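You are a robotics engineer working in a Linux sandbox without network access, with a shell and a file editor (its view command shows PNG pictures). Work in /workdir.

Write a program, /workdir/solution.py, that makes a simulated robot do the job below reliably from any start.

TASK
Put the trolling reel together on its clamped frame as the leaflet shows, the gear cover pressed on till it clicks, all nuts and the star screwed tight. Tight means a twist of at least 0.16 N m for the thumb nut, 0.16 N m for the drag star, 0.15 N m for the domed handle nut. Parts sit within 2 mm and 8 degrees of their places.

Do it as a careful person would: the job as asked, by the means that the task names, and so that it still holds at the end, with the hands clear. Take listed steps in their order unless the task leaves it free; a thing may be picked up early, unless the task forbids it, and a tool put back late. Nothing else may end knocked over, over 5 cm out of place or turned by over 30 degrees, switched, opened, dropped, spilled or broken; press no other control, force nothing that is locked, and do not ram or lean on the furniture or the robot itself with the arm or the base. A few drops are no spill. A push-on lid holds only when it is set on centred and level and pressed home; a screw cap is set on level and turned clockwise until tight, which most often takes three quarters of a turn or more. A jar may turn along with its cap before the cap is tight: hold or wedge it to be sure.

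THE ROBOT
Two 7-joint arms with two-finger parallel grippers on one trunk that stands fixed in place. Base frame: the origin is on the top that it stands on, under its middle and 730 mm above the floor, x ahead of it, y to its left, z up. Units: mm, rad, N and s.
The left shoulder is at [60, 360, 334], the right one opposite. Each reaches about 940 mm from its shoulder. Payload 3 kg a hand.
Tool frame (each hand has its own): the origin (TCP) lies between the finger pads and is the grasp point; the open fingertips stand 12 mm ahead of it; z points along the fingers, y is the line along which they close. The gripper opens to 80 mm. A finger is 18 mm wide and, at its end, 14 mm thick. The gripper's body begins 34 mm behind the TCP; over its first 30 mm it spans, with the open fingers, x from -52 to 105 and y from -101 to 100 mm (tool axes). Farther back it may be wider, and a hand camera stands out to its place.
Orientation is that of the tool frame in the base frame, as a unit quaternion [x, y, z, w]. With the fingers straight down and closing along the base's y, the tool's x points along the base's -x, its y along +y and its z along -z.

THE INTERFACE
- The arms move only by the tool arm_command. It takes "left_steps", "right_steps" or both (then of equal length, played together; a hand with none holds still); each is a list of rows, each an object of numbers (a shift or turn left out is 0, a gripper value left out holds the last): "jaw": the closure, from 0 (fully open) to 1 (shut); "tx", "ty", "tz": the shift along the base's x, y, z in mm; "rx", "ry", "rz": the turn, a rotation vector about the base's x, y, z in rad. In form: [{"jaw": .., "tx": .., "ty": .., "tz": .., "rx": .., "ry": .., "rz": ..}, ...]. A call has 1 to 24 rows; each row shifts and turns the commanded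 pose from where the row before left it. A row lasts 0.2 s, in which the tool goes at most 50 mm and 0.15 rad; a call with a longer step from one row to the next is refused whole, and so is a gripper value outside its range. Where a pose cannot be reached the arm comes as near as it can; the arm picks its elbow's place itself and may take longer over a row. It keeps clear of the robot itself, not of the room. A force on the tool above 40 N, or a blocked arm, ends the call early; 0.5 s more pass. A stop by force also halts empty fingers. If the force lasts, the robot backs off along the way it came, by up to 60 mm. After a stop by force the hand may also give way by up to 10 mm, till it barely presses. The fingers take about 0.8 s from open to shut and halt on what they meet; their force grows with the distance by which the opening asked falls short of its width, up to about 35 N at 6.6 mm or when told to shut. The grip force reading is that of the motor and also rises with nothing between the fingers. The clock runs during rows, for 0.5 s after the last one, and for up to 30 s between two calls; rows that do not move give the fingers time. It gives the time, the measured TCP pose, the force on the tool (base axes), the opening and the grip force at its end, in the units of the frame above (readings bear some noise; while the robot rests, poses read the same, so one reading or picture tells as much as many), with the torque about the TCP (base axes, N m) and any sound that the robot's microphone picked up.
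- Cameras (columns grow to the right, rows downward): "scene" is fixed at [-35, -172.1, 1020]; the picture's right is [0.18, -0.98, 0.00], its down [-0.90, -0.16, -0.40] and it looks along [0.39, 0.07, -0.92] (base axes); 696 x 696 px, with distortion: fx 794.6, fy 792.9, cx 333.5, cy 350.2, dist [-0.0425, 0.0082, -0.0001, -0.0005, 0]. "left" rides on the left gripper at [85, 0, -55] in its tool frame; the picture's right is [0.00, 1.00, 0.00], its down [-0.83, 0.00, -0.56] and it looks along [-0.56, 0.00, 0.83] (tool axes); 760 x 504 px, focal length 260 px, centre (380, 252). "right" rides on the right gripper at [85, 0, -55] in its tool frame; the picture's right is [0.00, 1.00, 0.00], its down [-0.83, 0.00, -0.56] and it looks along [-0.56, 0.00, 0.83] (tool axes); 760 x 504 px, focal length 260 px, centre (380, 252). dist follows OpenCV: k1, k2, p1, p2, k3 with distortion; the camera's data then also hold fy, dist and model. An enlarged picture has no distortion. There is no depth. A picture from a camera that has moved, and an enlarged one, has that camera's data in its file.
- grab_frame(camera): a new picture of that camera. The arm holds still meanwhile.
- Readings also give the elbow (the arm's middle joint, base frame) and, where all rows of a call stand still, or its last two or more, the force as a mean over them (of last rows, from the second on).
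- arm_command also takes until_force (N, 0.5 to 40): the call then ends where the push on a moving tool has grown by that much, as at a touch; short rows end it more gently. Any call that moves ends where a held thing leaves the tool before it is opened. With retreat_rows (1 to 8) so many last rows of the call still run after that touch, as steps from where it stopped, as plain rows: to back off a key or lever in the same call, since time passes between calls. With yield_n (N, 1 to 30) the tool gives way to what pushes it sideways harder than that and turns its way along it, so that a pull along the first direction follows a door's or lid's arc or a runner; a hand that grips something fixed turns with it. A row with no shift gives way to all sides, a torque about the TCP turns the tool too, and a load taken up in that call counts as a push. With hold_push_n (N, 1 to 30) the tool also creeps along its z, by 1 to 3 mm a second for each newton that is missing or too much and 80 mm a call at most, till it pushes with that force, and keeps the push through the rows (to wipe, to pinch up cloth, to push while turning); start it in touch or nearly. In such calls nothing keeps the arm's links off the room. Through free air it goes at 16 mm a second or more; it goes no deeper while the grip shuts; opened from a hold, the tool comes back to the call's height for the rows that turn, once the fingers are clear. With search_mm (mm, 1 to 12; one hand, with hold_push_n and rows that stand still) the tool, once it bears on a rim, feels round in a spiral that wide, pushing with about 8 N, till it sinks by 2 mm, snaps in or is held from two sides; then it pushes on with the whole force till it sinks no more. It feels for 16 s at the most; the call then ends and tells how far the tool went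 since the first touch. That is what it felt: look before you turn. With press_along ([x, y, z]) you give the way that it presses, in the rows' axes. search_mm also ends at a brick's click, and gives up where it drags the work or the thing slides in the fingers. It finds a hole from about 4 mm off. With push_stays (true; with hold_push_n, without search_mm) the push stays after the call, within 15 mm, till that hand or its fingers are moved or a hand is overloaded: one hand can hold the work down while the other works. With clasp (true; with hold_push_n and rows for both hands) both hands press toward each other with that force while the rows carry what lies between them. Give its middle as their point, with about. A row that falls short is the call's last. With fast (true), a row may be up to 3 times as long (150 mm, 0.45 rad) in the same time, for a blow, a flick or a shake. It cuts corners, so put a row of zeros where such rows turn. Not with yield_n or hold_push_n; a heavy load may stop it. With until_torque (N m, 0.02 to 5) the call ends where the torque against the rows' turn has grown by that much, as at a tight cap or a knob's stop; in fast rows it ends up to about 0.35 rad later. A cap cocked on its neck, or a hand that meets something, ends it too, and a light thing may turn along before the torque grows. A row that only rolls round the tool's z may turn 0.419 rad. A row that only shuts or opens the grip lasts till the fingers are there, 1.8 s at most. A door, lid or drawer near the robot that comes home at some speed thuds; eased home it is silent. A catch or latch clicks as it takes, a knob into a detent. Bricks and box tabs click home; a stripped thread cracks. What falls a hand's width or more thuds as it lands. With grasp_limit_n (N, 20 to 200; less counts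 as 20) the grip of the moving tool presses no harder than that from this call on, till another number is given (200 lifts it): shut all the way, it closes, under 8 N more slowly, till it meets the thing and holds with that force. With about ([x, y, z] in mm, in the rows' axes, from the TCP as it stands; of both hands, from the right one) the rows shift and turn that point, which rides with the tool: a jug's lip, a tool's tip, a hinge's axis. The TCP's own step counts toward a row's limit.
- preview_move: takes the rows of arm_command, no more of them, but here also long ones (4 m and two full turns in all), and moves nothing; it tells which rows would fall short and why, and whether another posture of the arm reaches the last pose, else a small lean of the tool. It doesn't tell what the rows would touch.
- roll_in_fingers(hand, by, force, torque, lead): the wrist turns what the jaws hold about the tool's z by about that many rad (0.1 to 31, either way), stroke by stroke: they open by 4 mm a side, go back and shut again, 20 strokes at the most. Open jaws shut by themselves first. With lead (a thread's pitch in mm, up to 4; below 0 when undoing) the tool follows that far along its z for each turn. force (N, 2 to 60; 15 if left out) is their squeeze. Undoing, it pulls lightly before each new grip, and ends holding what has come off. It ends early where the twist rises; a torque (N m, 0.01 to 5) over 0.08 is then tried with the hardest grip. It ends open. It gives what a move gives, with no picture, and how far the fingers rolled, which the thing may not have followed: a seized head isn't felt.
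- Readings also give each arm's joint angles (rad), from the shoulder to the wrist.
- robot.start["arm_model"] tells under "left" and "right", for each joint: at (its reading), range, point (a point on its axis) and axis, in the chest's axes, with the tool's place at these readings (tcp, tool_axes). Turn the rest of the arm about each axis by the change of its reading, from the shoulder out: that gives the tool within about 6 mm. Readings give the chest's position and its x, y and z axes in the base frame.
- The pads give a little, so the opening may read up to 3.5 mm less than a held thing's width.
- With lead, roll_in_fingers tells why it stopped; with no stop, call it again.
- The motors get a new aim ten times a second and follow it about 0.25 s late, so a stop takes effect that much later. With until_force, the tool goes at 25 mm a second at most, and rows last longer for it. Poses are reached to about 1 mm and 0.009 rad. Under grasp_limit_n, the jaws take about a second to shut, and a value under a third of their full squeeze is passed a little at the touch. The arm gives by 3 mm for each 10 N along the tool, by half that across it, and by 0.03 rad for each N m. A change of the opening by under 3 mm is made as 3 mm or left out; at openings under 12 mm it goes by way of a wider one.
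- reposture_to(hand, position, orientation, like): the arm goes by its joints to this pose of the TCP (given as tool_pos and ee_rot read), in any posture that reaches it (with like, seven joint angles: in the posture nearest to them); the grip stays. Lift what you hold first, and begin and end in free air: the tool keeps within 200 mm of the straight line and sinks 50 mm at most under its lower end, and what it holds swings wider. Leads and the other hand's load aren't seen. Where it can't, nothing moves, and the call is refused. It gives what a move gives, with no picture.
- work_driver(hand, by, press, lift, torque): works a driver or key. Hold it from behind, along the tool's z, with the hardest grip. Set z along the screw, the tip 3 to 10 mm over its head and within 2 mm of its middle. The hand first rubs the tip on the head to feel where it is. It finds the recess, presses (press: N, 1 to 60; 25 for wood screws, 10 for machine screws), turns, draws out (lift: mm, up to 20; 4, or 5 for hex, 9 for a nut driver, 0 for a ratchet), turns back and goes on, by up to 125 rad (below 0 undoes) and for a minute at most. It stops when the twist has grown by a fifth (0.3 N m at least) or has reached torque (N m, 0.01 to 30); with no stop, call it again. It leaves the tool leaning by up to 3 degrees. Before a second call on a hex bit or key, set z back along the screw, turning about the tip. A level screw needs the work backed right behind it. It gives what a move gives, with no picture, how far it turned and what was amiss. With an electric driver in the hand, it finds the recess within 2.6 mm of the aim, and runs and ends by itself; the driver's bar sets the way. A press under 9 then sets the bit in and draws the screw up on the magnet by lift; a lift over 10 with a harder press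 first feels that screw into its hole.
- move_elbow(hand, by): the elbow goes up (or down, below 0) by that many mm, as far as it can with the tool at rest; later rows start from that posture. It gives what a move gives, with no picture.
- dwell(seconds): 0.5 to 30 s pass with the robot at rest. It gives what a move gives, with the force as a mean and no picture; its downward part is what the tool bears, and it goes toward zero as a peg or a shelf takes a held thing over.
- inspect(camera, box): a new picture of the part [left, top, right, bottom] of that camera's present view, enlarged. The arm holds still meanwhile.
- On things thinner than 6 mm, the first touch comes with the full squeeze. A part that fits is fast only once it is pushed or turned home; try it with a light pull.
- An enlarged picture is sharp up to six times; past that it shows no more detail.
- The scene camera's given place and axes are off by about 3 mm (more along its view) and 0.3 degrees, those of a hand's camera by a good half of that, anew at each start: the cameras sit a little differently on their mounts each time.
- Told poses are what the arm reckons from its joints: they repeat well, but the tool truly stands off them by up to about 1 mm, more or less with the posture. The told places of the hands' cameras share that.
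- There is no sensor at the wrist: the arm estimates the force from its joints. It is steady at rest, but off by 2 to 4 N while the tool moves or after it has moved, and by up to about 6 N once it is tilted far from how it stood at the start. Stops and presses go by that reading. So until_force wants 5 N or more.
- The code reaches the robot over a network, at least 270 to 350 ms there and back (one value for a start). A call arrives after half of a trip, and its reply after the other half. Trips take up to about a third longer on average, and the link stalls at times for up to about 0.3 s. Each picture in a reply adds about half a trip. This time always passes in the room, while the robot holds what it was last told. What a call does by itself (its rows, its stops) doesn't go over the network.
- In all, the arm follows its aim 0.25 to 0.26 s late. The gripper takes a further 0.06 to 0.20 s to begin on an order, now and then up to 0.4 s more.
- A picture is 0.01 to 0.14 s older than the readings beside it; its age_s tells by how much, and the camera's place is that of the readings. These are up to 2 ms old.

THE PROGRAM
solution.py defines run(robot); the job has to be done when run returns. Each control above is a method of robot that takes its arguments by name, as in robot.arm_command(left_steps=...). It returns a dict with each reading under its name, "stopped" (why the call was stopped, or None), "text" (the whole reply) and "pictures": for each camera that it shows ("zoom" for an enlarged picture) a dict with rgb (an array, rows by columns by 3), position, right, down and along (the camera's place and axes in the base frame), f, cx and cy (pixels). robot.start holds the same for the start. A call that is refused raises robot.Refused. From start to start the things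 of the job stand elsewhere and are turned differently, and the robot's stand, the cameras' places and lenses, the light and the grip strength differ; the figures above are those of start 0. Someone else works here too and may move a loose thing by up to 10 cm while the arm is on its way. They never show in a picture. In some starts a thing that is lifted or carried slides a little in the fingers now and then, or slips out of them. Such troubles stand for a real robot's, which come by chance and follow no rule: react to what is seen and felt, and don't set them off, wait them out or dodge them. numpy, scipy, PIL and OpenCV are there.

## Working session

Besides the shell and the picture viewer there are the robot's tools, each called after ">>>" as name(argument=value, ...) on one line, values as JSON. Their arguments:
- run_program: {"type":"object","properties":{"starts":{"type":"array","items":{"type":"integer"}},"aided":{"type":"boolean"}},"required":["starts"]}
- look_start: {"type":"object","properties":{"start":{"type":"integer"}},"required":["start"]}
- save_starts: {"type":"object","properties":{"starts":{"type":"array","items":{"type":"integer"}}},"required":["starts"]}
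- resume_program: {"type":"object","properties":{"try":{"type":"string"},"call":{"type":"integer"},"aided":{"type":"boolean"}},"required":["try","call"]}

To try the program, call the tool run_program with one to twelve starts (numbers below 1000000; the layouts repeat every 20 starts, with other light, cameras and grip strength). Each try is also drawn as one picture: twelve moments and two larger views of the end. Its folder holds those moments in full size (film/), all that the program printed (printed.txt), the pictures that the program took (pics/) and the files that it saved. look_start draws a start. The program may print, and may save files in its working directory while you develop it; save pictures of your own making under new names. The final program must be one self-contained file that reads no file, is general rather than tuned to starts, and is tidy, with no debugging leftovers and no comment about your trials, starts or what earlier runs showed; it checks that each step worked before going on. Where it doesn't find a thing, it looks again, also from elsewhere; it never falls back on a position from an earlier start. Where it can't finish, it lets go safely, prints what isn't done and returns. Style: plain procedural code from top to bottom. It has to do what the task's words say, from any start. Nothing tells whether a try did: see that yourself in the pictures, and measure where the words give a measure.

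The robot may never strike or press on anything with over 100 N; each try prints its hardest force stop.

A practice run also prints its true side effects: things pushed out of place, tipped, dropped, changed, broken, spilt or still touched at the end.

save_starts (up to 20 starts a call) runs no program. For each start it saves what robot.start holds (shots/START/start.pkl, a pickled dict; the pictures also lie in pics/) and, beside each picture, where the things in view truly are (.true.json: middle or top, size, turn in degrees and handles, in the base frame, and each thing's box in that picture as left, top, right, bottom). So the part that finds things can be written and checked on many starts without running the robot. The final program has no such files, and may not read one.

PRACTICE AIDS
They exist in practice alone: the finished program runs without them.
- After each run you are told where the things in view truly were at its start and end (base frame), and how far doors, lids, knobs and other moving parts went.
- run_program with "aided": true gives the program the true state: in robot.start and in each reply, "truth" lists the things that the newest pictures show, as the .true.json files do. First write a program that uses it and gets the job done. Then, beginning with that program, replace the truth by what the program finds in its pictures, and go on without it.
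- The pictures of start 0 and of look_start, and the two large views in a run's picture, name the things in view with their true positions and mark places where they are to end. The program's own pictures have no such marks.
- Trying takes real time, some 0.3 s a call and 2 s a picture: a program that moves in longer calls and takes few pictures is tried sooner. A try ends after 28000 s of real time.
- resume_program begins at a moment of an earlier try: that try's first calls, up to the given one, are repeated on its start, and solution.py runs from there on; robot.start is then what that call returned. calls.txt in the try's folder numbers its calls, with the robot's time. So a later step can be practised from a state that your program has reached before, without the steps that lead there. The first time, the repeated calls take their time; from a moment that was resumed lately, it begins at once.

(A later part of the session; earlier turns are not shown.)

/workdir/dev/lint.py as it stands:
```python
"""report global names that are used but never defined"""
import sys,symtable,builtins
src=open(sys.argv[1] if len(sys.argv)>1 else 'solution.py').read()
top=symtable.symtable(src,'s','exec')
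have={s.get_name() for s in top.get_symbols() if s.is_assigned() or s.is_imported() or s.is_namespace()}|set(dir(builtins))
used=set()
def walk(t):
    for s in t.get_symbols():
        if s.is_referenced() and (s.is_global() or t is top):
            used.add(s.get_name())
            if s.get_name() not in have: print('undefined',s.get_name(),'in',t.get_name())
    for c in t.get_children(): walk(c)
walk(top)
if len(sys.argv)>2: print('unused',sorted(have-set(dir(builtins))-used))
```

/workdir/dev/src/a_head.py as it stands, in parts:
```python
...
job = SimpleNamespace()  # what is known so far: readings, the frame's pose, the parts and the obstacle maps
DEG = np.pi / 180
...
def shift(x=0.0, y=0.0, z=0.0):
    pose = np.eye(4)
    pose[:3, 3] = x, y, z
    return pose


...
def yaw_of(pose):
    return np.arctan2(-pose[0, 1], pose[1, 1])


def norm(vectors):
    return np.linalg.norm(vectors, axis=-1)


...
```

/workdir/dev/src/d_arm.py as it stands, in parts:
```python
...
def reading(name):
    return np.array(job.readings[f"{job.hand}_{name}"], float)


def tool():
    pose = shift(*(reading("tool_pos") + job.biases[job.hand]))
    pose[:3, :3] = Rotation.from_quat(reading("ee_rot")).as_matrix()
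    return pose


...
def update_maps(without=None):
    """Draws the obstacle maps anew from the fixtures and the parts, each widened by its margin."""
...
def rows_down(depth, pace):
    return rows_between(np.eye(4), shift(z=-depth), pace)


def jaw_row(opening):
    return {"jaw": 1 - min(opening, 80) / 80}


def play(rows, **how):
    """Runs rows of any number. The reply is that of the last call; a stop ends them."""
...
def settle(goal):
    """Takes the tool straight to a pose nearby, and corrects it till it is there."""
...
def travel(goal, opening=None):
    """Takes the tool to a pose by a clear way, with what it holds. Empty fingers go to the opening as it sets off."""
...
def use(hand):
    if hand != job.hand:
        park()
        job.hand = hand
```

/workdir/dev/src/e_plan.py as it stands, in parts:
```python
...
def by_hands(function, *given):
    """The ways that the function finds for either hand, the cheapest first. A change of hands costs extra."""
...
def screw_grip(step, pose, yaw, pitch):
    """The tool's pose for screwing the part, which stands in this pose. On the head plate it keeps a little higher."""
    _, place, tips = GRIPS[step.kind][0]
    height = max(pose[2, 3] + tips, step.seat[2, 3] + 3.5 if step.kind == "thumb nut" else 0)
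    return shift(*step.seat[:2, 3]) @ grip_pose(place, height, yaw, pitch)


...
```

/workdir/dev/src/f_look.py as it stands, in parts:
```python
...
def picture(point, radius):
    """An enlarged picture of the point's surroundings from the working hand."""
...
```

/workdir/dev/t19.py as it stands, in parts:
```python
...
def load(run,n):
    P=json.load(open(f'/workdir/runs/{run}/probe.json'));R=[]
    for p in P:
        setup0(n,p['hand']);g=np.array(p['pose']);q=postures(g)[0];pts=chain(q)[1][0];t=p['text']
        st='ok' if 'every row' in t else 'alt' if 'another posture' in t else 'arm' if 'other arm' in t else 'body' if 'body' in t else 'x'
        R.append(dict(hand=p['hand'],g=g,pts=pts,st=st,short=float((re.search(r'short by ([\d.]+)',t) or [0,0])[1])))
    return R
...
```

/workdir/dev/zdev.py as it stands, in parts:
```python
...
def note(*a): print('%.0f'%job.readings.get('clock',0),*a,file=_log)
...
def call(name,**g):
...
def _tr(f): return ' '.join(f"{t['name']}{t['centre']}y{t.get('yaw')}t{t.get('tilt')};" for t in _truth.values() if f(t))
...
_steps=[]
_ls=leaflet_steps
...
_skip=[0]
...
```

```bash
cd /workdir; cat dev/src/g_job.py; cat dev/zdev.py; cat dev/build.sh dev/L.sh dev/M.sh dev/V.py
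```

```text
# ---------------------------------------------------------------------------------------------------- handling

def check_hold():
    if abs(reading("grip_width") + 1.1 - job.held.width) > 3.5:
        raise Setback(f"the {job.held.part.kind} is not in the hand as it should be")


def take(part, way, views):
    """Grips the part, after a last look from right above it, and lifts it clear."""
    update_maps(without=part)
    travel(way.over, way.opening)
    last = picture(middle_of(part), SHAPES[part.kind].radius + 10)
    if refined(part.kind, part.pose, [last], [1.5, 1.5, 0.5, 0.01, 0.01, 0.03], (3, 1.5, 0.7))[1] < 0.2:
        raise Setback(f"the {part.kind} has moved")
    change = refined(part.kind, part.pose, [*views, last], [2, 2, 1, 0.003, 0.003, 0.03], (2, 1, 0.6))[0] @ inverse(part.pose)
    goal = change @ way.end @ way.grip
    settle(change @ way.over)
    play(rows_between(tool(), shift(z=4) @ goal, 5) + rows_down(4 + 2 * way.grounded, 1), until_force=7)
    if tool()[2, 3] > goal[2, 3] + 2.5:
        raise Setback(f"the fingers met something on their way down to the {part.kind}")
    play([jaw_row(0)])
    off_x, _, off_z = (inverse(goal) @ tool())[:3, 3]
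    job.held = SimpleNamespace(part=part, grip=way.grip @ shift(x=off_x, z=off_z), width=way.width)
    job.parts = [other for other in job.parts if other is not part]
    check_hold()
    checked(play(rows_between(goal, change @ way.over, 8), until_force=20))
    check_hold()


def has_slid():
    """Looks at the part in the hand, corrects the grip and tells whether that has changed by much."""
    check_hold()
    kind, hand = job.held.part.kind, tool()
    pose = hand @ inverse(job.held.grip)
    views = [picture(placed(pose, SHAPES[kind].middle), SHAPES[kind].radius + 6)]
    found, score = refined(kind, pose, views, [0.5, 0.2, 0.5, 0.004, 0.015, 0.015], (1.5, 0.8, 0.5), axes=hand[:3, :3])
    for x, z, pitch in grid((-4, 0, 4), (0, 5), (-0.2, 0, 0.2)):
        seed = hand @ shift(x=x, z=z) @ turn(y=pitch) @ inverse(job.held.grip)
        other, rival = refined(kind, seed, views, [3, 0.3, 3, 0.004, 0.15, 0.05], (4, 2, 1, 0.5), axes=hand[:3, :3])
        if rival * 0.8 > score:
            found, score = other, rival * 0.8
    job.held.grip = inverse(found) @ hand
    move, spin = difference(pose, found)
    return norm(move) > 3 or norm(spin) > 0.1


def let_go():
    """Opens the fingers a little and draws them up and away."""
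    part, opening = job.held.part, job.held.width + 7
    part.pose, job.held = tool() @ inverse(job.held.grip), None
    play([jaw_row(opening)])
    checked(play(rows_down(-22, 8)))
    return part


def set_aside(spot):
    """Stands the held part on a free spot."""
    travel(shift(z=35) @ spot @ job.held.grip)
    has_slid()
    goal = spot @ job.held.grip
    settle(shift(z=15) @ goal)
    play(rows_down(20, 1.5), until_force=6)
    part = let_go()
    part.pose = levelled(part.kind, part.pose)
    job.parts.append(part)
    update_maps()


def let_down(height):
    """Feels the held part down till the tool is at the height, and tells whether it got there."""
    for _ in range(2):
        play(rows_down(tool()[2, 3] - height + 1.5, 2), until_force=7)
        if tool()[2, 3] > height + 2.2:
            play(rows_down(0, 1) * 3, hold_push_n=10, search_mm=3, press_along=[0, 0, -1])
        if tool()[2, 3] < height + 2.2:
            return True
    return False


def put_on(step):
    """Carries the held part to its seat, lets it down on to it and lets go."""
    for _ in range(5):
        ways = reel_puts(step, job.held.grip, job.held.width)
        if not ways:
            break
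        seat = ways[0].seat
        travel(shift(z=step.depth + 10) @ seat @ job.held.grip)
        if has_slid():
            continue
        settle(shift(z=step.depth + 3) @ seat @ job.held.grip)
        if let_down((seat @ job.held.grip)[2, 3] + ways[0].short):
            check_hold()
            step.part = let_go()
            step.part.pose = seat
            job.reel.append(step.part)
            return update_maps()
        checked(play(rows_down(tool()[2, 3] - (seat @ job.held.grip)[2, 3] - step.depth - 10, 8)))
    raise Setback(f"the {step.kind} does not go on")


def fetch(part, step, aside=False):
    """Takes the part with the hand that suits it best. Gives the spot to stand it on if it cannot go straight on the reel."""
    way = plan_for(part, step, aside)
    for _ in range(3):
        use(way.hand if way else job.hand)
        views = examine(part)
        way = plan_for(part, step, aside)
        if not way:
            break
        if way.hand == job.hand:
            take(part, way, views)
            return way.spot
    raise Setback(f"the hand cannot get at the {part.kind}")


def check_seat(step):
    """Makes sure by sight that the step's part is on its seat."""
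    pose = seen_on_reel(step, step.part.pose, np.arange(0, step.depth, 3))
    if pose is None or abs(pose[2, 3] - step.seat[2, 3]) > 2:
        job.reel = [part for part in job.reel if part is not step.part]
        step.part = None
        raise Setback(f"the {step.kind} is not on its seat")
    if step.kind == "star":
        step.part.pose = pose


def click_home(step):
    """Presses the cover down with the fingertips on both sides of the sleeve, till it clicks."""
    poses = np.array([step.seat @ shift(z=36) @ downward(yaw * DEG) for yaw in YAWS])
    for force in (20, 30, 38):
        travel_to_best(shift(z=30) @ poses, np.zeros(len(poses)), 25)
        settle(shift(*step.seat[:2, 3], step.seat[2, 3] + 42) @ shift(*-tool()[:3, 3]) @ tool())
        reply = play(rows_down(24, 1), until_force=force)
        checked(play(rows_down(-30, 8)))
        if "snap" in reply["text"] or "click" in reply["text"]:
            return
    raise Setback("the cover does not click")


def screw(step, stroke, turns, opening):
    """Turns the step's part clockwise, stroke by stroke, by that many turns and then on till it is felt to be tight.

    Tells in how many strokes the twist was felt. On a tight nut the pads slip; the star stops the hand.
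    """
    pose, (lead, way_down) = step.part.pose, step.thread
    travel(shift(z=20) @ screw_grip(step, pose, stroke.yaw, stroke.pitch), opening)
    checked(play(rows_down(20, 4), until_force=10))
    turned, felt = 0, 0
    while turned < turns + 2.5 and (felt < 3 or turned < turns + 0.5):
        near_end = turned + stroke.sweep / 2 / np.pi > turns - 0.3
        count = int(np.ceil(stroke.sweep / (0.145 if stroke.pitch or near_end and step.kind == "star" else 0.4)))
        shares = np.linspace(0, stroke.sweep, count + 1)
        sunk = np.minimum(lead * (turned + shares / 2 / np.pi), max(pose[2, 3] - step.seat[2, 3] + way_down, 0))
        poses = [screw_grip(step, shift(z=-depth) @ pose, stroke.yaw - share, stroke.pitch) for depth, share in zip(sunk, shares)]
        rows = [rows_between(*pair, twist=1)[0] for pair in zip(poses, poses[1:])]
        reply = play(rows_between(tool(), poses[0]) + [jaw_row(0)] + rows, until_torque=0.5)
        missed, twist = not opening - 22 < reading("grip_width") < opening - 4, reading("torque")[2]
        if near_end or reply["stopped"]:
            play([jaw_row(opening)])
            felt += bool(reply["stopped"]) or twist - reading("torque")[2] > 0.12
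        if missed or "force" in (reply["stopped"] or ""):
            raise Setback(f"the fingers do not get round with the {step.kind}")
        if reply["stopped"] and step.kind == "star":
            break
        done = np.argmin([row_count(tool(), other) for other in poses])
        turned += max(shares[done], 0.5) / 2 / np.pi
        back = [{key: -value for key, value in row.items()} for row in rows[:done]][::-1]
        checked(play([jaw_row(opening)] + back))
    checked(play(rows_down(-20, 8)))
    return felt


def tighten(step):
    """Screws the step's part down till it is seen to be home and felt to be tight."""
    lead, way_down = step.thread
    home, was_home = step.seat[2, 3] - way_down, False
    opening = 62 if step.kind == "star" else 29
    for _ in range(4):
        update_maps(without=step.part)
        ways = by_hands(strokes, step, opening)
        update_maps()
        if not ways:
            break
        use(ways[0].hand)
        felt = screw(step, ways[0], max(step.part.pose[2, 3] - home, 0) / lead, opening)
        pose = seen_on_reel(step, shift(z=-way_down) @ step.seat, np.arange(0, way_down + 2, 1.5))
        if pose is None:
            break
        step.part.pose = pose
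        is_home = pose[2, 3] < home + 1.0
        if is_home and (felt >= 3 or was_home):
            return update_maps()
        was_home = is_home
    raise Setback(f"the {step.kind} does not get tight")


def recover():
    """Gets the hand free after a setback, and stands what it still holds on a free spot."""
    job.failures.append((job.hand, job.aim))
    if job.held and abs(reading("grip_width") + 1.1 - job.held.width) < 6:
        held = job.held
        update_maps()
        for spot in free_spots(held.part.kind, tool()[:3, 3])[:8]:
            for put in aside_puts(held.part.kind, spot, held.grip, held.width)[:1]:
                return set_aside(put.seat)
    job.held, job.stale = None, job.stale or bool(job.held)
    play([jaw_row(reading("grip_width") + 8)])
    play(rows_down(-25, 8))
    update_maps()


def persist(action, *given):
    """Tries an action till it works, a few times at the most."""
    for attempt in range(8):
        try:
            return action(*given)
        except Setback as reason:
            print(f"{reason}; trying again")
            if attempt == 7:
                raise
        for _ in range(3):
            try:
                recover()
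                break
            except Setback as reason:
                print(reason)


def do_step(step):
    """Does what is left of one step of the leaflet."""
    while not step.part:
        if job.stale or not any(part.kind == step.kind for part in job.parts):
            survey()
        parts = [part for part in job.parts if part.kind == step.kind]
        if not parts:
            raise Setback(f"the {step.kind} was not found")
        spot = fetch(max(parts, key=lambda part: part.score), step)
        if spot is None:
            put_on(step)
        else:
            set_aside(spot)
    check_seat(step)
    if step.kind == "cover":
        click_home(step)
    if step.thread:
        tighten(step)


def clear_the_way(steps):
    """Moves away the parts that the growing reel would shut in."""
    for part in list(job.parts):
        if norm(middle_of(part) - job.frame[:3, 3]) < 220 and shut_in(part, steps):
            set_aside(fetch(part, next(step for step in steps if step.kind == part.kind), True))


def get_ready():
    set_frame(find_frame())
    job.unseen = 105
    update_maps()
    first = nearest_hand(job.frame[:3, 3])
    use(HANDS[1 - HANDS.index(first)])
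    other = calibrate()[0]
    use(first)
    pose, views = calibrate()
    job.biases[other_hand()] += (pose - other)[:3, 3]
    set_frame(pose)
    job.reel = [SimpleNamespace(kind="frame", pose=pose)]
    survey(views)


def run(robot):
    vars(job).update(robot=robot, readings=robot.start, arms=robot.start["arm_model"], chest=np.array(robot.start["chest position"]),
                     hand=HANDS[0], held=None, aim=np.eye(4), frame=np.eye(4), parts=[], reel=[], failures=[], mistakes=[], surveys=0, stale=False,
                     mounts={hand: np.eye(4) for hand in HANDS}, biases={hand: np.zeros(3) for hand in HANDS})
    steps, done = [], 0
    try:
        persist(get_ready)
        steps = leaflet_steps()
        for step in steps:
            if step.kind == "head plate":
                persist(clear_the_way, steps)
            persist(do_step, step)
            done += 1
        print("The reel is put together.")
    except Setback as reason:
        print(f"Stopped, because {reason}. Not done:", ", ".join(step.kind for step in steps[done:]) or "everything")
    persist(park)


# ======== dev logging
import time as _t
_log=open('log.txt','w',buffering=1);_T0=_t.time();np.set_printoptions(precision=1,suppress=True,linewidth=200)
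def note(*a): print('%.0f'%job.readings.get('clock',0),*a,file=_log)
def _ps(p): return f"{p[:3,3]} y{np.arctan2(-p[0,1],p[1,1])/DEG:.1f} t{np.arccos(min(1,abs(p[2,2])))/DEG:.1f}"
_call=call
_calls=[0];_truth={}
def call(name,**g):
    _calls[0]+=1
    try: r=_call(name,**g)
    except Setback as e: note('  REFUSED',name,g.get('position'),str(e)[:230]);raise
    try:
        for t in r.get('truth') or []: _truth[(t['name'],*np.round(np.array(t['centre'])/60).astype(int))]=t
    except Exception as e: note('truth?',e,str(r.get('truth'))[:200])
    if name=='preview_move' and 'fall short' in r['text']: note('  PREVIEW',job.hand[0],_ps(job.aim),r['text'][:200].replace('\n',' '))
    if name in('arm_command','move_elbow'):
        ex=' | '.join(l[:150] for l in r['text'].split('\n') if not l.startswith(('clock','left_','right_','chest','left j','right j','stops so far')))
        opt=' '.join(f'{k[:9]}={v}' for k,v in g.items() if k in('until_force','until_torque','hold_push_n','search_mm'))
        note('   .',job.hand[0],name[:3],opt,_ps(tool()),'F',reading('ft_force'),'Tz%.2f'%reading('torque')[2],'w',reading('grip_width'),'q3 %.2f q7 %.2f'%tuple(reading('joint angles')[[2,6]]),ex.replace('hand out of reach, approached as far as the arm can','OOR').replace('the force on the tool changed by as much as was asked','UF').replace('the commanded pose','~'))
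    return r
_n=[0]
def _ov(view,shape,pose,others=(),size=330):
    into=inverse(eye_of(view))@pose
    u=pixels(view,placed(into,shape.skin));c=(u.min(0)+u.max(0))/2;h=np.ptp(u,axis=0).max()/2*1.3+15
    s=size/2/h;M=np.array([[s,0,size/2-s*c[0]],[0,s,size/2-s*c[1]]])
    im=cv2.warpAffine(view.levels[0][...,::-1],M,(size,size),flags=cv2.INTER_LINEAR)
    im=(255*(im/255.)**.7).astype(np.uint8)
    for p in pixels(view,placed(into,edges_in(view,shape,pose,others)[:,0])): cv2.circle(im,tuple(np.rint((M@[*p,1])*8).astype(int)),8,(0,255,0),-1,cv2.LINE_AA,3)
    return im
_last=[]
_refined=refined
def refined(kind,pose,views,spread,reaches,others=(),axes=np.eye(3)):
    r=_refined(kind,pose,views,spread,reaches,others,axes);_last.append((kind,r[0],r[1],views,others));return r
def _save(tag,kind,pose,views,others=()):
    _n[0]+=1;im=np.hstack([_ov(v,SHAPES[kind],pose,others) for v in views[:3]]);cv2.putText(im,f'{_n[0]} {tag} {kind}',(2,14),0,.5,(255,255,0),1)
    cv2.imwrite(f'o{_n[0]:03d}_{tag}.jpg',im);return f'o{_n[0]}'
def _tr(f): return ' '.join(f"{t['name']}{t['centre']}y{t.get('yaw')}t{t.get('tilt')};" for t in _truth.values() if f(t))
def _wrap(name,after=None):
    f=globals()[name]
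    def g(*a,**k):
        if name in('survey','seen_on_reel'): _truth.clear()
        _last.clear();t=_t.process_time();pre=job.held.grip.copy() if job.held else None
        try: r=f(*a,**k)
        except Setback as e:
            note('SETBACK in',name,':',e)
            if _last and name in('examine','take','check_seat'):
                b=max([l for l in _last if l[0]==_last[0][0]],key=lambda l:l[2]);note('  best',b[0],_ps(b[1]),'%.2f'%b[2],_save('fail',b[0],b[1],b[3],b[4]))
            raise
        if after: note(name,after(r,a,pre),'cpu%.1f'%(_t.process_time()-t))
        _last.clear();return r
    globals()[name]=g
def _ex(r,a,pre):
    p=a[0];sc={}
    for l in _last: sc[l[0]]=max(sc.get(l[0],0),round(float(l[2]),2))
    return f"{p.kind} {_ps(p.pose)} {sc} {_save('ex',p.kind,p.pose,r)}"
def _sl(r,a,pre):
    k=job.held.part.kind;d=pre@inverse(job.held.grip);d=inverse(job.held.grip)@inverse(inverse(pre));b=max(_last[1:],key=lambda l:l[2])
    e=difference(inverse(pre),inverse(job.held.grip));eb=difference(tool()@inverse(pre),b[1]);R=tool()[:3,:3].T
    return f"{k} {r} d{e[0]} r{e[1]/DEG} tight{_last[0][2]:.2f} loose{b[2]:.2f} d{R@eb[0]} r{R@eb[1]/DEG} {_save('held',k,tool()@inverse(job.held.grip),_last[0][3])}"
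def _seen(r,a,pre):
    b=([l for l in _last if l[1] is r] or [max(_last,key=lambda l:l[2])])[0];o=[l[2] for l in _last if abs(l[1][2,3]-b[1][2,3])>1.5]
    return f"{a[0].kind} off{b[1][:3,3]-a[0].seat[:3,3]} {_ps(b[1])} s{b[2]:.2f} next{max(o+[0]):.2f} {_save('seen',b[0],b[1],b[3],b[4])} "+_tr(lambda t:norm(np.array(t['centre'])-placed(b[1],SHAPES[b[0]].middle))<5)
_wrap('examine',_ex);_wrap('has_slid',_sl);_wrap('seen_on_reel',_seen)
_wrap('take',lambda r,a,p:f"{a[0].kind} hover{_last[0][2]:.2f} all{_last[1][2]:.2f} d{_last[1][1][:3,3]-a[0].pose[:3,3]} w{reading('grip_width')}/{a[1].width:.1f}")
_wrap('plan_for',lambda r,a,p:f"{a[0].kind} "+(f"{r.hand} yaw{r.yaw} pitch{r.pitch} open{r.opening} cost{r.cost:.1f} spot{None if r.spot is None else r.spot[:3,3]}" if r else 'NONE'))
_wrap('find_frame',lambda r,a,p:_ps(r)+str([round(float(l[2]),2) for l in _last]))
_wrap('calibrate',lambda r,a,p:f"{job.hand} {_ps(r[0])} mount{job.mounts[job.hand][:3,3]} s{agreement(SHAPES['frame'],r[0],r[1],.5):.2f}")
_wrap('survey',lambda r,a,p:' '.join(f"{q.kind.split()[0]}({middle_of(q)[0]:.0f},{middle_of(q)[1]:.0f}){q.score:.2f}" for q in job.parts)+'\n%.0f   TRUTH '%job.readings['clock']+_tr(lambda t:t.get('tilt',0)>5))
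_wrap('screw',lambda r,a,p:f"{a[0].kind} {job.hand} pitch{a[1].pitch/DEG:.0f} sweep{a[1].sweep/DEG:.0f} turns{a[2]:.1f} felt={r}")
_wrap('do_step',lambda r,a,p:f"DONE {a[0].kind} real{_t.time()-_T0:.0f}")
for _f in('put_on','set_aside','check_seat','click_home','tighten','recover','fetch'): _wrap(_f)

import pickle as _pk
_KEEP=('hand','frame','parts','reel','failures','mistakes','surveys','stale','mounts','biases','arms','chest')
_steps=[]
_ls=leaflet_steps
def leaflet_steps():
    if not _steps: _steps.extend(_ls())
    return _steps
_persist=persist
_skip=[0]
def persist(action,*g):
    nm='ready' if action is get_ready else 'step' if action is do_step else 'other'
    if _skip[0] and nm=='ready':
        d=_pk.load(open('/workdir/dev/resume.pkl','rb'));vars(job).update(d['job']);_steps.extend(d['steps']);_skip[0]=d['n'];_calls[0]=d['calls']
        real=job.robot;job.robot=type('P',(),{'start':d['start'],'__getattr__':lambda s,k:getattr(real,k)})()
        job.readings=real.start if 'left_tool_pos' in real.start else d['readings'];job.unseen=0;set_frame(job.frame);return
    if nm=='step':
        n=[s is g[0] for s in _steps].index(True)
        if n<_skip[0]: return
        st={'pictures':{k:{**v,'rgb':np.zeros((*v['rgb'].shape[:2],0))} for k,v in job.robot.start['pictures'].items()}}
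        _pk.dump(dict(job={k:getattr(job,k) for k in _KEEP},steps=_steps,n=n,calls=_calls[0],start=st,readings={k:v for k,v in job.readings.items() if k!='pictures'}),open(f'state{n:02d}_{_calls[0]}.pkl','wb'))
        note('== STEP',n,g[0].kind,'call',_calls[0])
    elif action is clear_the_way and _skip[0]>=4: return
    return _persist(action,*g)
_run=run
def run(robot):
    if robot.start.get('clock',1)>0:
        _skip[0]=1;robot.start.setdefault('arm_model',None);robot.start.setdefault('chest position',[0,0,0])
    try: _run(robot)
    finally:
        import resource;note('END real%.0f cpu%.0f mem%d'%(_t.time()-_T0,_t.process_time(),resource.getrusage(0).ru_maxrss//1024))
#!/bin/bash
# build.sh [extra files]: dev build;  build.sh final
cd /workdir
if [ "$1" = final ]; then cat dev/src/*.py > solution.py; else cat dev/src/*.py dev/zdev.py "$@" > solution.py; fi
python3 dev/lint.py
#!/bin/bash
# L.sh RUN [from] [to] : log without motion lines
awk -v a=${2:-0} -v b=${3:-99999} '$1>=a && $1<=b' /workdir/runs/$1/log.txt | grep -v '^[0-9]*    \.' | cut -c1-${W:-200}
#!/bin/bash
awk -v a=${2:-0} -v b=${3:-99999} '$1>=a && $1<=b' /workdir/runs/$1/log.txt | sed -e 's/   */ /g' -e 's/\[ /[/g' | cut -c1-${W:-220}
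"""dev helpers: loads the source pieces as one module"""
import sys,glob,json,types,cv2,numpy as np,os,time
sys.path.insert(0,'/workdir/dev')
import vt,mock
from mont import mont
S=types.ModuleType('S')
for f in sorted(glob.glob('/workdir/dev/src/*.py')): exec(compile(open(f).read(),f,'exec'),S.__dict__)
globals().update({k:v for k,v in S.__dict__.items() if not k.startswith('__')})
np.set_printoptions(precision=2,suppress=True,linewidth=170)
job.mounts={k:np.eye(4) for k in('left','right','scene')};job.biases={k:np.zeros(3) for k in job.mounts};job.failures=[];job.unseen=0;job.held=None
import pickle;job.robot=SimpleNamespace(start=pickle.load(open('/workdir/shots/0/start.pkl','rb')))
NAMES={'reel pillar':'pillar','reel foot':'foot','wound reel spool':'spool','reel head plate':'head plate','small pinion':'pinion','main gear':'main gear','black drag washer':'black washer','steel washer':'steel washer','white spacer sleeve':'sleeve','reel handle':'handle','thumb nut':'thumb nut','gear cover':'cover','drag star':'star','domed handle nut':'domed nut'}
FY={3:-225,13:-225,6:-425,10:-425}
RUNS={int(d.split('start')[1]):d for d in sorted(glob.glob('/workdir/runs/01[56]_*'))}
def zooms(d):
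    fs=sorted(glob.glob(d+'/pics/*_zoom.png'),key=lambda f:int(os.path.basename(f).split('_')[0]))
    out=[]
    for f in fs:
        v=view_of(vt.load(f),'right');v.name=os.path.basename(f)[:-9];out.append(v)
    return out
def true_parts(n):
    out=[]
    for t in mock.truth(n):
        if t['name'] in NAMES:
            k=NAMES[t['name']];yaw=(t['yaw']+90)*DEG
            if k=='cover': yaw=(t['yaw']+90)*DEG
            out.append(SimpleNamespace(kind=k,centre=np.array(t['centre']),tilt=t['tilt'],pose=shift(*t['centre'])@turn(z=yaw)@shift(*-SHAPES[k].middle)))
    return out
def overlay(view,shape,pose,size=400,pad=8,others=(),gamma=.7,text='',col=(0,255,0)):
    into=inverse(eye_of(view))@pose
    u=pixels(view,placed(into,shape.skin));c=(u.min(0)+u.max(0))/2;h=np.ptp(u,axis=0).max()/2*1.15+pad
    s=size/2/h;M=np.array([[s,0,size/2-s*c[0]],[0,s,size/2-s*c[1]]])
    im=cv2.warpAffine(view.levels[0][...,::-1],M,(size,size),flags=cv2.INTER_CUBIC)
    im=(255*(im/255.)**gamma).astype(np.uint8)
    e=edges_in(view,shape,pose,others)
    for p in pixels(view,placed(into,e[:,0])):
        cv2.circle(im,tuple(np.rint((M@[*p,1])*8).astype(int)),9,col,-1,cv2.LINE_AA,3)
    cv2.putText(im,text,(2,14),0,.5,(255,255,0),1)
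    return im
def calibrated(n):
    Z=zooms(RUNS[n]);job.mounts['right']=np.eye(4)
    job.frame=fit(SHAPES['frame'],shift(340,FY.get(n,-25),0),Z[9:14],[5,5,1,.003,.003,.05],(6,3,1.5,.8,.6),mount=True)
    job.ground,job.fixed=fixture_map([]),fixture_map(PEGS)
    return Z
def sees(v,p,minpx=0):
    l=placed(inverse(eye_of(v)),p);return l[2]>0 and in_picture(v,pixels(v,l),20) and v.f/l[2]>minpx
def closeups(Z,p):
    """close-up views aimed at a true part"""
    out=[]
    for v in Z[14:]:
        l=placed(inverse(eye_of(v)),p.centre);u=pixels(v,l)
        if l[2]>0 and norm((u-v.size/2)/v.size)<.13: out.append(v)
    return out
def fit_true(p,vs,shape=None):
    s=shape or SHAPES[p.kind];q=shift(*(job.frame[:3,3]-[340,round((job.frame[1,3]+25)/200)*200-25,0]))@p.pose
    opts=[q]
    if p.kind=='pinion': opts=[q@turn(z=a*DEG) for a in(0,6.4,12.8,19.2)]
    if p.kind in('cover',): opts=[q,shift(*placed(q,s.middle))@turn(z=np.pi)@shift(*-placed(q,s.middle))@q]
    if p.kind=='star': opts=[q,q@turn(z=np.pi/6)]
    r=[fit(s,o,vs,[2,2,1,.003,.003,.05],(2,1,.5)) for o in opts]
    sc=[agreement(p.kind,o,vs,.3) for o in r]
    return r[np.argmax(sc)],max(sc)
```

```bash
cd /workdir; pkill -f mem.txt; ls runs | tail -30; ls runs/022_start44 | grep -v '^o[0-9]' | tr '\n' ' '; du -sh runs; df -h /workdir | tail -1; grep -h "seen_on_reel thumb" runs/022_start44/log.txt | cut -c1-250
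```

```text
016_start10
016_start11
016_start12
016_start13
016_start16
016_start17
016_start18
016_start19
016_start2
016_start5
016_start6
016_start9
017_start0
017_start6
018_start6
019_start0
019_start6
020_start21
020_start27
021_start22
021_start27
021_start34
022_start41
022_start43
022_start44
022_start46
022_start49
022_start52
022_start56
022_start57
calls.txt film film.png log.txt pics printed.txt solution.py state00_80.pkl state01_111.pkl state02_145.pkl state03_177.pkl state04_212.pkl state05_245.pkl state06_387.pkl state07_484.pkl state08_627.pkl state09_665.pkl state10_700.pkl state11_749.pkl state12_788.pkl state13_833.pkl 1.4G	runs
/dev/vda        252G  3.0G   79G   4% /
587 seen_on_reel thumb nut off[-0.3 -0.1  0.5] [288.  -23.6  99.5] y1.1 t0.1 s0.75 next0.00 o19 thumb nut[289.0, -25.0, 106.0]y167.0t0; cpu1.9
762 seen_on_reel thumb nut off[ 0.2 -0.2 -4.5] [288.5 -23.7  94.5] y-0.6 t0.3 s0.73 next0.28 o20 thumb nut[289.0, -25.0, 101.0]y168.0t0; cpu1.5
826 seen_on_reel thumb nut off[-0.   0.3  0.2] [348.2  26.9  99.2] y74.5 t0.5 s0.76 next0.00 o23 thumb nut[349.0, 25.0, 106.0]y-2.0t0; cpu2.5
970 seen_on_reel thumb nut off[-0.3  0.1 -5.1] [348.   26.8  93.9] y1.8 t0.4 s0.75 next0.30 o24 thumb nut[349.0, 25.0, 101.0]y12.0t0; cpu1.5
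1045 seen_on_reel thumb nut off[-0.1  0.1  0.3] [347.9 -73.8  99.3] y-1.1 t0.2 s0.76 next0.00 o27 thumb nut[349.0, -75.0, 106.0]y-99.0t0; cpu1.9
1227 seen_on_reel thumb nut off[ 0.1  0.4 -4.7] [348.1 -73.4  94.3] y0.9 t0.5 s0.76 next0.35 o28 thumb nut[349.0, -75.0, 101.0]y-82.0t0; cpu1.5
1270 seen_on_reel thumb nut off[ 0.1  0.3 -4.9] [348.1 -73.6  94.1] y2.0 t0.5 s0.77 next0.38 o29 thumb nut[349.0, -75.0, 101.0]y-83.0t0; cpu1.5
```

```bash
cd /workdir; grep -n "left the tool" runs/02[012]_*/log.txt | cut -c1-200 | head -20; for r in 021_start21 021_start34 022_start41 022_start43; do echo $r; grep -E "^[0-9]+ (take|has_slid|SETBACK in (put_on|take))" runs/$r/log.txt | cut -c1-90 | head -40 | awk '{print}' | grep -E "True|SETBACK"; done
```

```text
runs/020_start21/log.txt:93:250    . r arm  [485.8 152.4 164.7] y131.4 t0.4 F [ 1.1 -0.7  0.4] Tz0.03 w 0.0 q3 0.21 q7 -1.32 stopped in row 2 (right hand): the held thing left the tool; ~ is now the m
runs/020_start21/log.txt:94:250 SETBACK in put_on : the hand was stopped: stopped in row 2 (right hand): the held thing left the tool; the commanded pose is now the measured one
runs/020_start21/log.txt:95:250 SETBACK in do_step : the hand was stopped: stopped in row 2 (right hand): the held thing left the tool; the commanded pose is now the measured one
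runs/021_start34/log.txt:149:360    . r arm until_for=20 [ 449.7 -331.3  124.6] y-89.6 t0.7 F [-0.4  0.3 -0.6] Tz-0.05 w 0.0 q3 -0.23 q7 1.63 stopped in row 5 (right hand): the held thing left the too
runs/021_start34/log.txt:150:360 SETBACK in take : the hand was stopped: stopped in row 5 (right hand): the held thing left the tool; the commanded pose is now the measured one
runs/021_start34/log.txt:152:360 SETBACK in fetch : the hand was stopped: stopped in row 5 (right hand): the held thing left the tool; the commanded pose is now the measured one
runs/021_start34/log.txt:153:360 SETBACK in do_step : the hand was stopped: stopped in row 5 (right hand): the held thing left the tool; the commanded pose is now the measured one
runs/022_start43/log.txt:60:215    . l arm until_for=20 [ 442.2 -210.2   81.6] y154.7 t0.4 F [-0.7  0.3 -1.5] Tz-0.04 w 0.0 q3 0.30 q7 -2.42 stopped in row 4 (left hand): the held thing left the tool;
runs/022_start43/log.txt:61:215 SETBACK in take : the hand was stopped: stopped in row 4 (left hand): the held thing left the tool; the commanded pose is now the measured one
runs/022_start43/log.txt:63:215 SETBACK in fetch : the hand was stopped: stopped in row 4 (left hand): the held thing left the tool; the commanded pose is now the measured one
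runs/022_start43/log.txt:64:215 SETBACK in do_step : the hand was stopped: stopped in row 4 (left hand): the held thing left the tool; the commanded pose is now the measured one
runs/022_start43/log.txt:137:405    . l arm  [ 414.3 -100.4  110.7] y-69.5 t0.2 F [-0.2  0.  -0.6] Tz0.01 w 0.0 q3 0.13 q7 -0.23 stopped in row 1 (left hand): the held thing left the tool; ~ is now th
runs/022_start43/log.txt:138:405 SETBACK in put_on : the hand was stopped: stopped in row 1 (left hand): the held thing left the tool; the commanded pose is now the measured one
runs/022_start43/log.txt:139:405 SETBACK in do_step : the hand was stopped: stopped in row 1 (left hand): the held thing left the tool; the commanded pose is now the measured one
runs/022_start43/log.txt:448:1129    . l arm  [ 372.9 -140.2  146.4] y-16.8 t0.4 F [-0.8  1.  -1.2] Tz-0.11 w 0.0 q3 0.23 q7 0.81 heard: thud | stopped in row 5 (left hand): the held thing left the to
runs/022_start43/log.txt:449:1129 SETBACK in put_on : the hand was stopped: stopped in row 5 (left hand): the held thing left the tool; the commanded pose is now the measured one
runs/022_start43/log.txt:450:1129 SETBACK in do_step : the hand was stopped: stopped in row 5 (left hand): the held thing left the tool; the commanded pose is now the measured one
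021_start21
021_start34
235 has_slid pillar True d[-6.7 -0.6  3.7] r[-0.6 -9.  -4.4] tight0.31 loose0.65 d[-6.7 -0
238 has_slid pillar True d[-7.2 -0.8  7.8] r[ 0.1 -5.2  1.6] tight0.61 loose0.92 d[-7.2 -0
360 SETBACK in take : the hand was stopped: stopped in row 5 (right hand): the held thing 
1541 SETBACK in take : there is no clear way for the hand
1562 SETBACK in take : there is no clear way for the hand
022_start41
265 has_slid foot True d[-1.1 -0.3  3.4] r[ 0.1 -0.3 -0. ] tight0.49 loose0.89 d[-1.1 -0.3
022_start43
215 SETBACK in take : the hand was stopped: stopped in row 4 (left hand): the held thing l
348 has_slid foot True d[-0.2  0.3  5.9] r[0.  1.2 0.3] tight0.38 loose0.87 d[-0.2  0.3  5
405 SETBACK in put_on : the hand was stopped: stopped in row 1 (left hand): the held thing
1129 SETBACK in put_on : the hand was stopped: stopped in row 5 (left hand): the held thin
1496 SETBACK in take : the thumb nut is not in the hand as it should be
1611 SETBACK in take : the thumb nut is not in the hand as it should be
1713 SETBACK in take : the hand was stopped: stopped in row 2 (right hand): the force on t
1996 SETBACK in take : the fingers met something on their way down to the main gear
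2106 SETBACK in take : there is no clear way for the hand
2155 SETBACK in put_on : there is no clear way for the handgrep: runs/021_start21/log.txt: No such file or directory
```

```bash
cd /workdir; python3 - <<'E'
import re
s=open('dev/zdev.py').read()
s=s.replace("d=_pk.load(open('/workdir/dev/resume.pkl','rb'));vars(job).update(d['job']);_steps.extend(d['steps']);",
"import glob;d=min((_pk.load(open(f,'rb')) for f in glob.glob('/workdir/dev/resume/*.pkl')),key=lambda d:abs(d['readings']['clock']-job.robot.start['clock']))\n        note('RESUME',d['n'],d['readings']['clock'],job.robot.start['clock']);vars(job).update(d['job']);_steps.extend(d['steps'][:d['n']]+_ls()[d['n']:]);")
open('dev/zdev.py','w').write(s)
E
mkdir -p dev/resume; ls runs/021_start27/*.pkl | tail -2; cp runs/021_start27/state16_*.pkl dev/resume/a27.pkl; cp runs/022_start44/state06_387.pkl dev/resume/a44.pkl
sed -n 385,389p runs/022_start44/calls.txt | cut -c1-150; W=220 dev/L.sh 021_start27 | tail -22
cat > dev/e9.py <<'E'

class _End(Exception): pass
def yaw_true(p):
    _truth.clear(); picture(p, 25); return _tr(lambda t: 'nut' in t['name'] and norm(np.array(t['centre'])[:2]-p[:2])<8)
def txt(r): return ' | '.join(l[:400] for l in r['text'].split('\n') if not l.startswith(('clock','left_','right_','chest','left j','right j','stops so far')))
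def nut_experiment():
    step=_steps[5]; p=step.seat[:3,3]+[0,0,2]
    update_maps(without=step.part); ways=by_hands(strokes,step,29); use(ways[0].hand); st=ways[0]
    note('X stroke',st.yaw/DEG,st.sweep/DEG)
    g=screw_grip(step,step.part.pose,st.yaw-st.sweep/2,0)
    travel(shift(z=20)@g,29); play(rows_down(20,4))
    note('X start',yaw_true(p))
    def steps(d,n,tag):
        settle(g);play([jaw_row(0)]);T=[reading('torque')[2]]
        for i in range(n): play([{'rz':d}]);T.append(reading('torque')[2])
        call('dwell',seconds=2);T.append(reading('torque')[2]);gf=reading('grip_force');play([jaw_row(29)]);T.append(reading('torque')[2])
        note('X',tag,' '.join('%.2f'%t for t in T),'gripF',gf,yaw_true(p))
    def fast(d,n,tag,**k):
        settle(g);r=play([jaw_row(0)]+[{'rz':d}]*n,**k);a=reading('torque')[2];gf=reading('grip_force');y=yaw_of(tool())-yaw_of(g);play([jaw_row(29)])
        note('X',tag,'%.2f %.2f'%(a,reading('torque')[2]),'gripF',gf,'turned %.1f'%(y/DEG),r['stopped'] and r['stopped'][:90],yaw_true(p))
    def roll(t,by=0.7):
        settle(g);c=job.readings['clock'];r=call('roll_in_fingers',hand=job.hand,by=by,force=15,torque=t,lead=0.8)
        note('X roll',t,'dt%.1f'%(job.readings['clock']-c),'dyaw%.1f'%((yaw_of(tool())-yaw_of(g))/DEG),txt(r),yaw_true(p))
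    steps(-0.03,10,'tighten')
    steps(0.03,10,'undo');fast(0.1,3,'undo')
    fast(-0.145,6,'20N',grasp_limit_n=20);fast(-0.145,6,'20N',grasp_limit_n=20);fast(-0.145,6,'full',grasp_limit_n=200);fast(-0.4,2,'full fast')
    fast(0.1,4,'undo')
    for t in (0.1,0.16,0.2,0.25,0.3,0.4): roll(t)
    fast(0.1,4,'undo')
    for t in (0.2,0.25,0.3,0.3,0.35,0.4): fast(-0.04,20,'until %.2f'%t,until_torque=t)
    play(rows_down(-30,8))
_p2=persist
def persist(action,*g):
    if action is do_step and _skip[0]==6 and g[0] is _steps[6]:
        nut_experiment();raise _End
    return _p2(action,*g)
_r2=run
def run(robot):
    try: _r2(robot)
    except _End: pass
E
dev/build.sh dev/e9.py
```

```text
runs/021_start27/state15_942.pkl
runs/021_start27/state16_985.pkl
385 759.8 s preview_move
386 762.2 s arm_command
387 762.6 s inspect
388 766.0 s preview_move
389 769.3 s arm_command
2402 has_slid domed nut False d[0.2 0.2 0.1] r[ 0.  -0.5  0. ] tight0.74 loose0.76 d[-1.9  0.3  1.6] r[-0.1 -1.3  0.3] o80 cpu0.4
2411 plan_for domed nut left yaw300 pitch0 open36 cost2.8 spotNone cpu2.9
2422 examine domed nut [ 369.  -225.3    6.8] y-2.7 t0.1 {'domed nut': 0.75, 'thumb nut': 0.62, 'pinion': 0.5, 'sleeve': 0.58} o81 cpu6.6
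2422 plan_for domed nut left yaw300 pitch0 open36 cost2.9 spotNone cpu2.9
2443 take domed nut hover0.69 all0.68 d[-0.1 -0.2  0.2] w20.8/21.4 cpu0.3
2450 has_slid domed nut False d[-0.2  0.1  0.2] r[ 0.1  0.1 -0. ] tight0.78 loose0.83 d[-1.8  0.5  1.4] r[-0.   0.7 -0.9] o82 cpu0.3
2470 seen_on_reel domed nut off[-0.3  0.1  2.4] [368.1 -25.4 152.3] y86.3 t1.0 s0.78 next0.00 o83 cpu1.4
2470 SETBACK in check_seat : the domed nut is not on its seat
2470 SETBACK in do_step : the domed nut is not on its seat
2517 survey domed(330,-259)0.10 cpu7.1
2517 plan_for domed nut left yaw150 pitch0 open36 cost4.2 spotNone cpu3.0
2559 SETBACK in examine : the domed nut is not where it was seen
2559   best domed nut [ 330.6 -260.1   13.3] y-0.5 t1.5 0.28 o84
2559 SETBACK in fetch : the domed nut is not where it was seen
2559 SETBACK in do_step : the domed nut is not where it was seen
2620 survey  cpu7.4
2620 SETBACK in do_step : the domed nut was not found
2658 survey  cpu6.8
2658 SETBACK in do_step : the domed nut was not found
2706 survey  cpu7.4
2706 SETBACK in do_step : the domed nut was not found
2721 END real6060 cpu425 mem270
```

>>> resume_program(try="022_start44", call=387, aided=true)

```text
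start 44: the program ran to its end; ended at 986 s after 121 calls; force stops 0; side effects: none; picture: runs/023_start44/film.png
truly, at the start (base frame, mm): reel pillar middle [415.0, 100.0, 36.0], turned -90.0 degrees; reel pillar middle [415.0, 165.0, 36.0], turned -90.0 degrees; reel foot middle [497.0, 223.0, 28.0], turned 19.0 degrees; wound reel spool middle [450.0, -330.0, 56.0], turned -90.0 degrees; reel head plate middle [449.0, -188.0, 43.0], turned -88.0 degrees; small pinion middle [472.0, 74.0, 15.0], turned -116.0 degrees; main gear middle [330.0, -347.0, 19.0], turned -90.0 degrees; black drag washer middle [350.0, 100.0, 19.0], turned -90.0 degrees; steel washer middle [244.0, 103.0, 9.0], turned -90.0 degrees; white spacer sleeve middle [343.0, -202.0, 16.0], turned 174.0 degrees; reel handle middle [230.0, 4.0, 15.0], turned 86.0 degrees; thumb nut middle [240.0, -107.0, 7.0], turned -99.0 degrees; thumb nut middle [288.0, 161.0, 15.0], turned 179.0 degrees; thumb nut middle [110.0, -37.0, 7.0], turned -87.0 degrees; gear cover middle [325.0, -142.0, 20.0], turned 77.0 degrees; drag star middle [330.0, -260.0, 19.0], turned -90.0 degrees
truly, at the end (base frame, mm): reel pillar middle [349.0, -75.0, 58.0], turned -128.0 degrees; reel pillar middle [349.0, 25.0, 58.0], turned -73.0 degrees; reel foot middle [284.0, -25.0, 58.0], turned -90.0 degrees; wound reel spool middle [340.0, -25.0, 67.0], turned -14.0 degrees; reel head plate middle [340.0, -25.0, 121.0], turned -91.0 degrees; small pinion middle [472.0, 74.0, 15.0], turned -116.0 degrees; main gear middle [330.0, -347.0, 19.0], turned -90.0 degrees; black drag washer middle [350.0, 100.0, 19.0], turned -90.0 degrees; steel washer middle [244.0, 103.0, 9.0], turned -90.0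 degrees; white spacer sleeve middle [343.0, -202.0, 16.0], turned 174.0 degrees; reel handle middle [230.0, 4.0, 15.0], turned 86.0 degrees; thumb nut middle [240.0, -107.0, 7.0], turned -99.0 degrees; thumb nut middle [289.0, -25.0, 101.0], turned 170.0 degrees; thumb nut middle [110.0, -37.0, 7.0], turned -87.0 degrees; gear cover middle [325.0, -142.0, 20.0], turned 77.0 degrees; drag star middle [330.0, -260.0, 19.0], turned -90.0 degrees
```

>>> resume_program(try="021_start27", call=985, aided=true)

```text
start 27: the program ran to its end; ended at 2130 s after 77 calls; force stops 0; side effects: none; picture: runs/024_start27/film.png
truly, at the start (base frame, mm): reel pillar middle [415.0, 100.0, 36.0], turned -90.0 degrees; reel pillar middle [415.0, 165.0, 36.0], turned -90.0 degrees; reel foot middle [207.0, -10.0, 28.0], turned 140.0 degrees; wound reel spool middle [450.0, -330.0, 56.0], turned -90.0 degrees; reel head plate middle [444.0, -181.0, 43.0], turned -87.0 degrees; small pinion middle [194.0, 200.0, 7.0], turned 133.0 degrees; main gear middle [330.0, -347.0, 19.0], turned -90.0 degrees; black drag washer middle [350.0, 100.0, 19.0], turned -90.0 degrees; steel washer middle [248.0, 141.0, 9.0], turned -56.0 degrees; white spacer sleeve middle [99.0, -194.0, 8.0], turned 36.0 degrees; reel handle middle [162.0, -115.0, 15.0], turned 115.0 degrees; thumb nut middle [145.0, 144.0, 7.0], turned -38.0 degrees; thumb nut middle [77.0, 171.0, 7.0], turned -178.0 degrees; thumb nut middle [137.0, 30.0, 7.0], turned -106.0 degrees; gear cover middle [309.0, -134.0, 20.0], turned -133.0 degrees; drag star middle [330.0, -260.0, 19.0], turned -90.0 degrees
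truly, at the end (base frame, mm): reel pillar middle [349.0, 25.0, 58.0], turned -87.0 degrees; reel pillar middle [349.0, -76.0, 58.0], turned -112.0 degrees; reel foot middle [284.0, -25.0, 58.0], turned -89.0 degrees; wound reel spool middle [340.0, -25.0, 67.0], turned -65.0 degrees; reel head plate middle [340.0, -25.0, 121.0], turned -90.0 degrees; main gear middle [370.0, -25.0, 101.0], turned -37.0 degrees; black drag washer middle [370.0, -25.0, 107.0], turned -105.0 degrees; white spacer sleeve middle [370.0, -25.0, 119.0], turned 80.0 degrees; reel handle middle [370.0, -25.0, 156.0], turned 86.0 degrees; thumb nut middle [349.0, -75.0, 102.0], turned 7.0 degrees; thumb nut middle [289.0, -25.0, 101.0], turned 90.0 degrees; thumb nut middle [349.0, 25.0, 101.0], turned -71.0 degrees; gear cover middle [362.0, -25.0, 106.0], turned -87.0 degrees; drag star middle [370.0, -25.0, 133.0], turned -82.0 degrees; domed handle nut middle [370.0, -25.0, 155.0], turned 3.0 degrees; wire brush middle [370.0, -620.0, 170.0], turned -88.0 degrees
The reel is put together.
```

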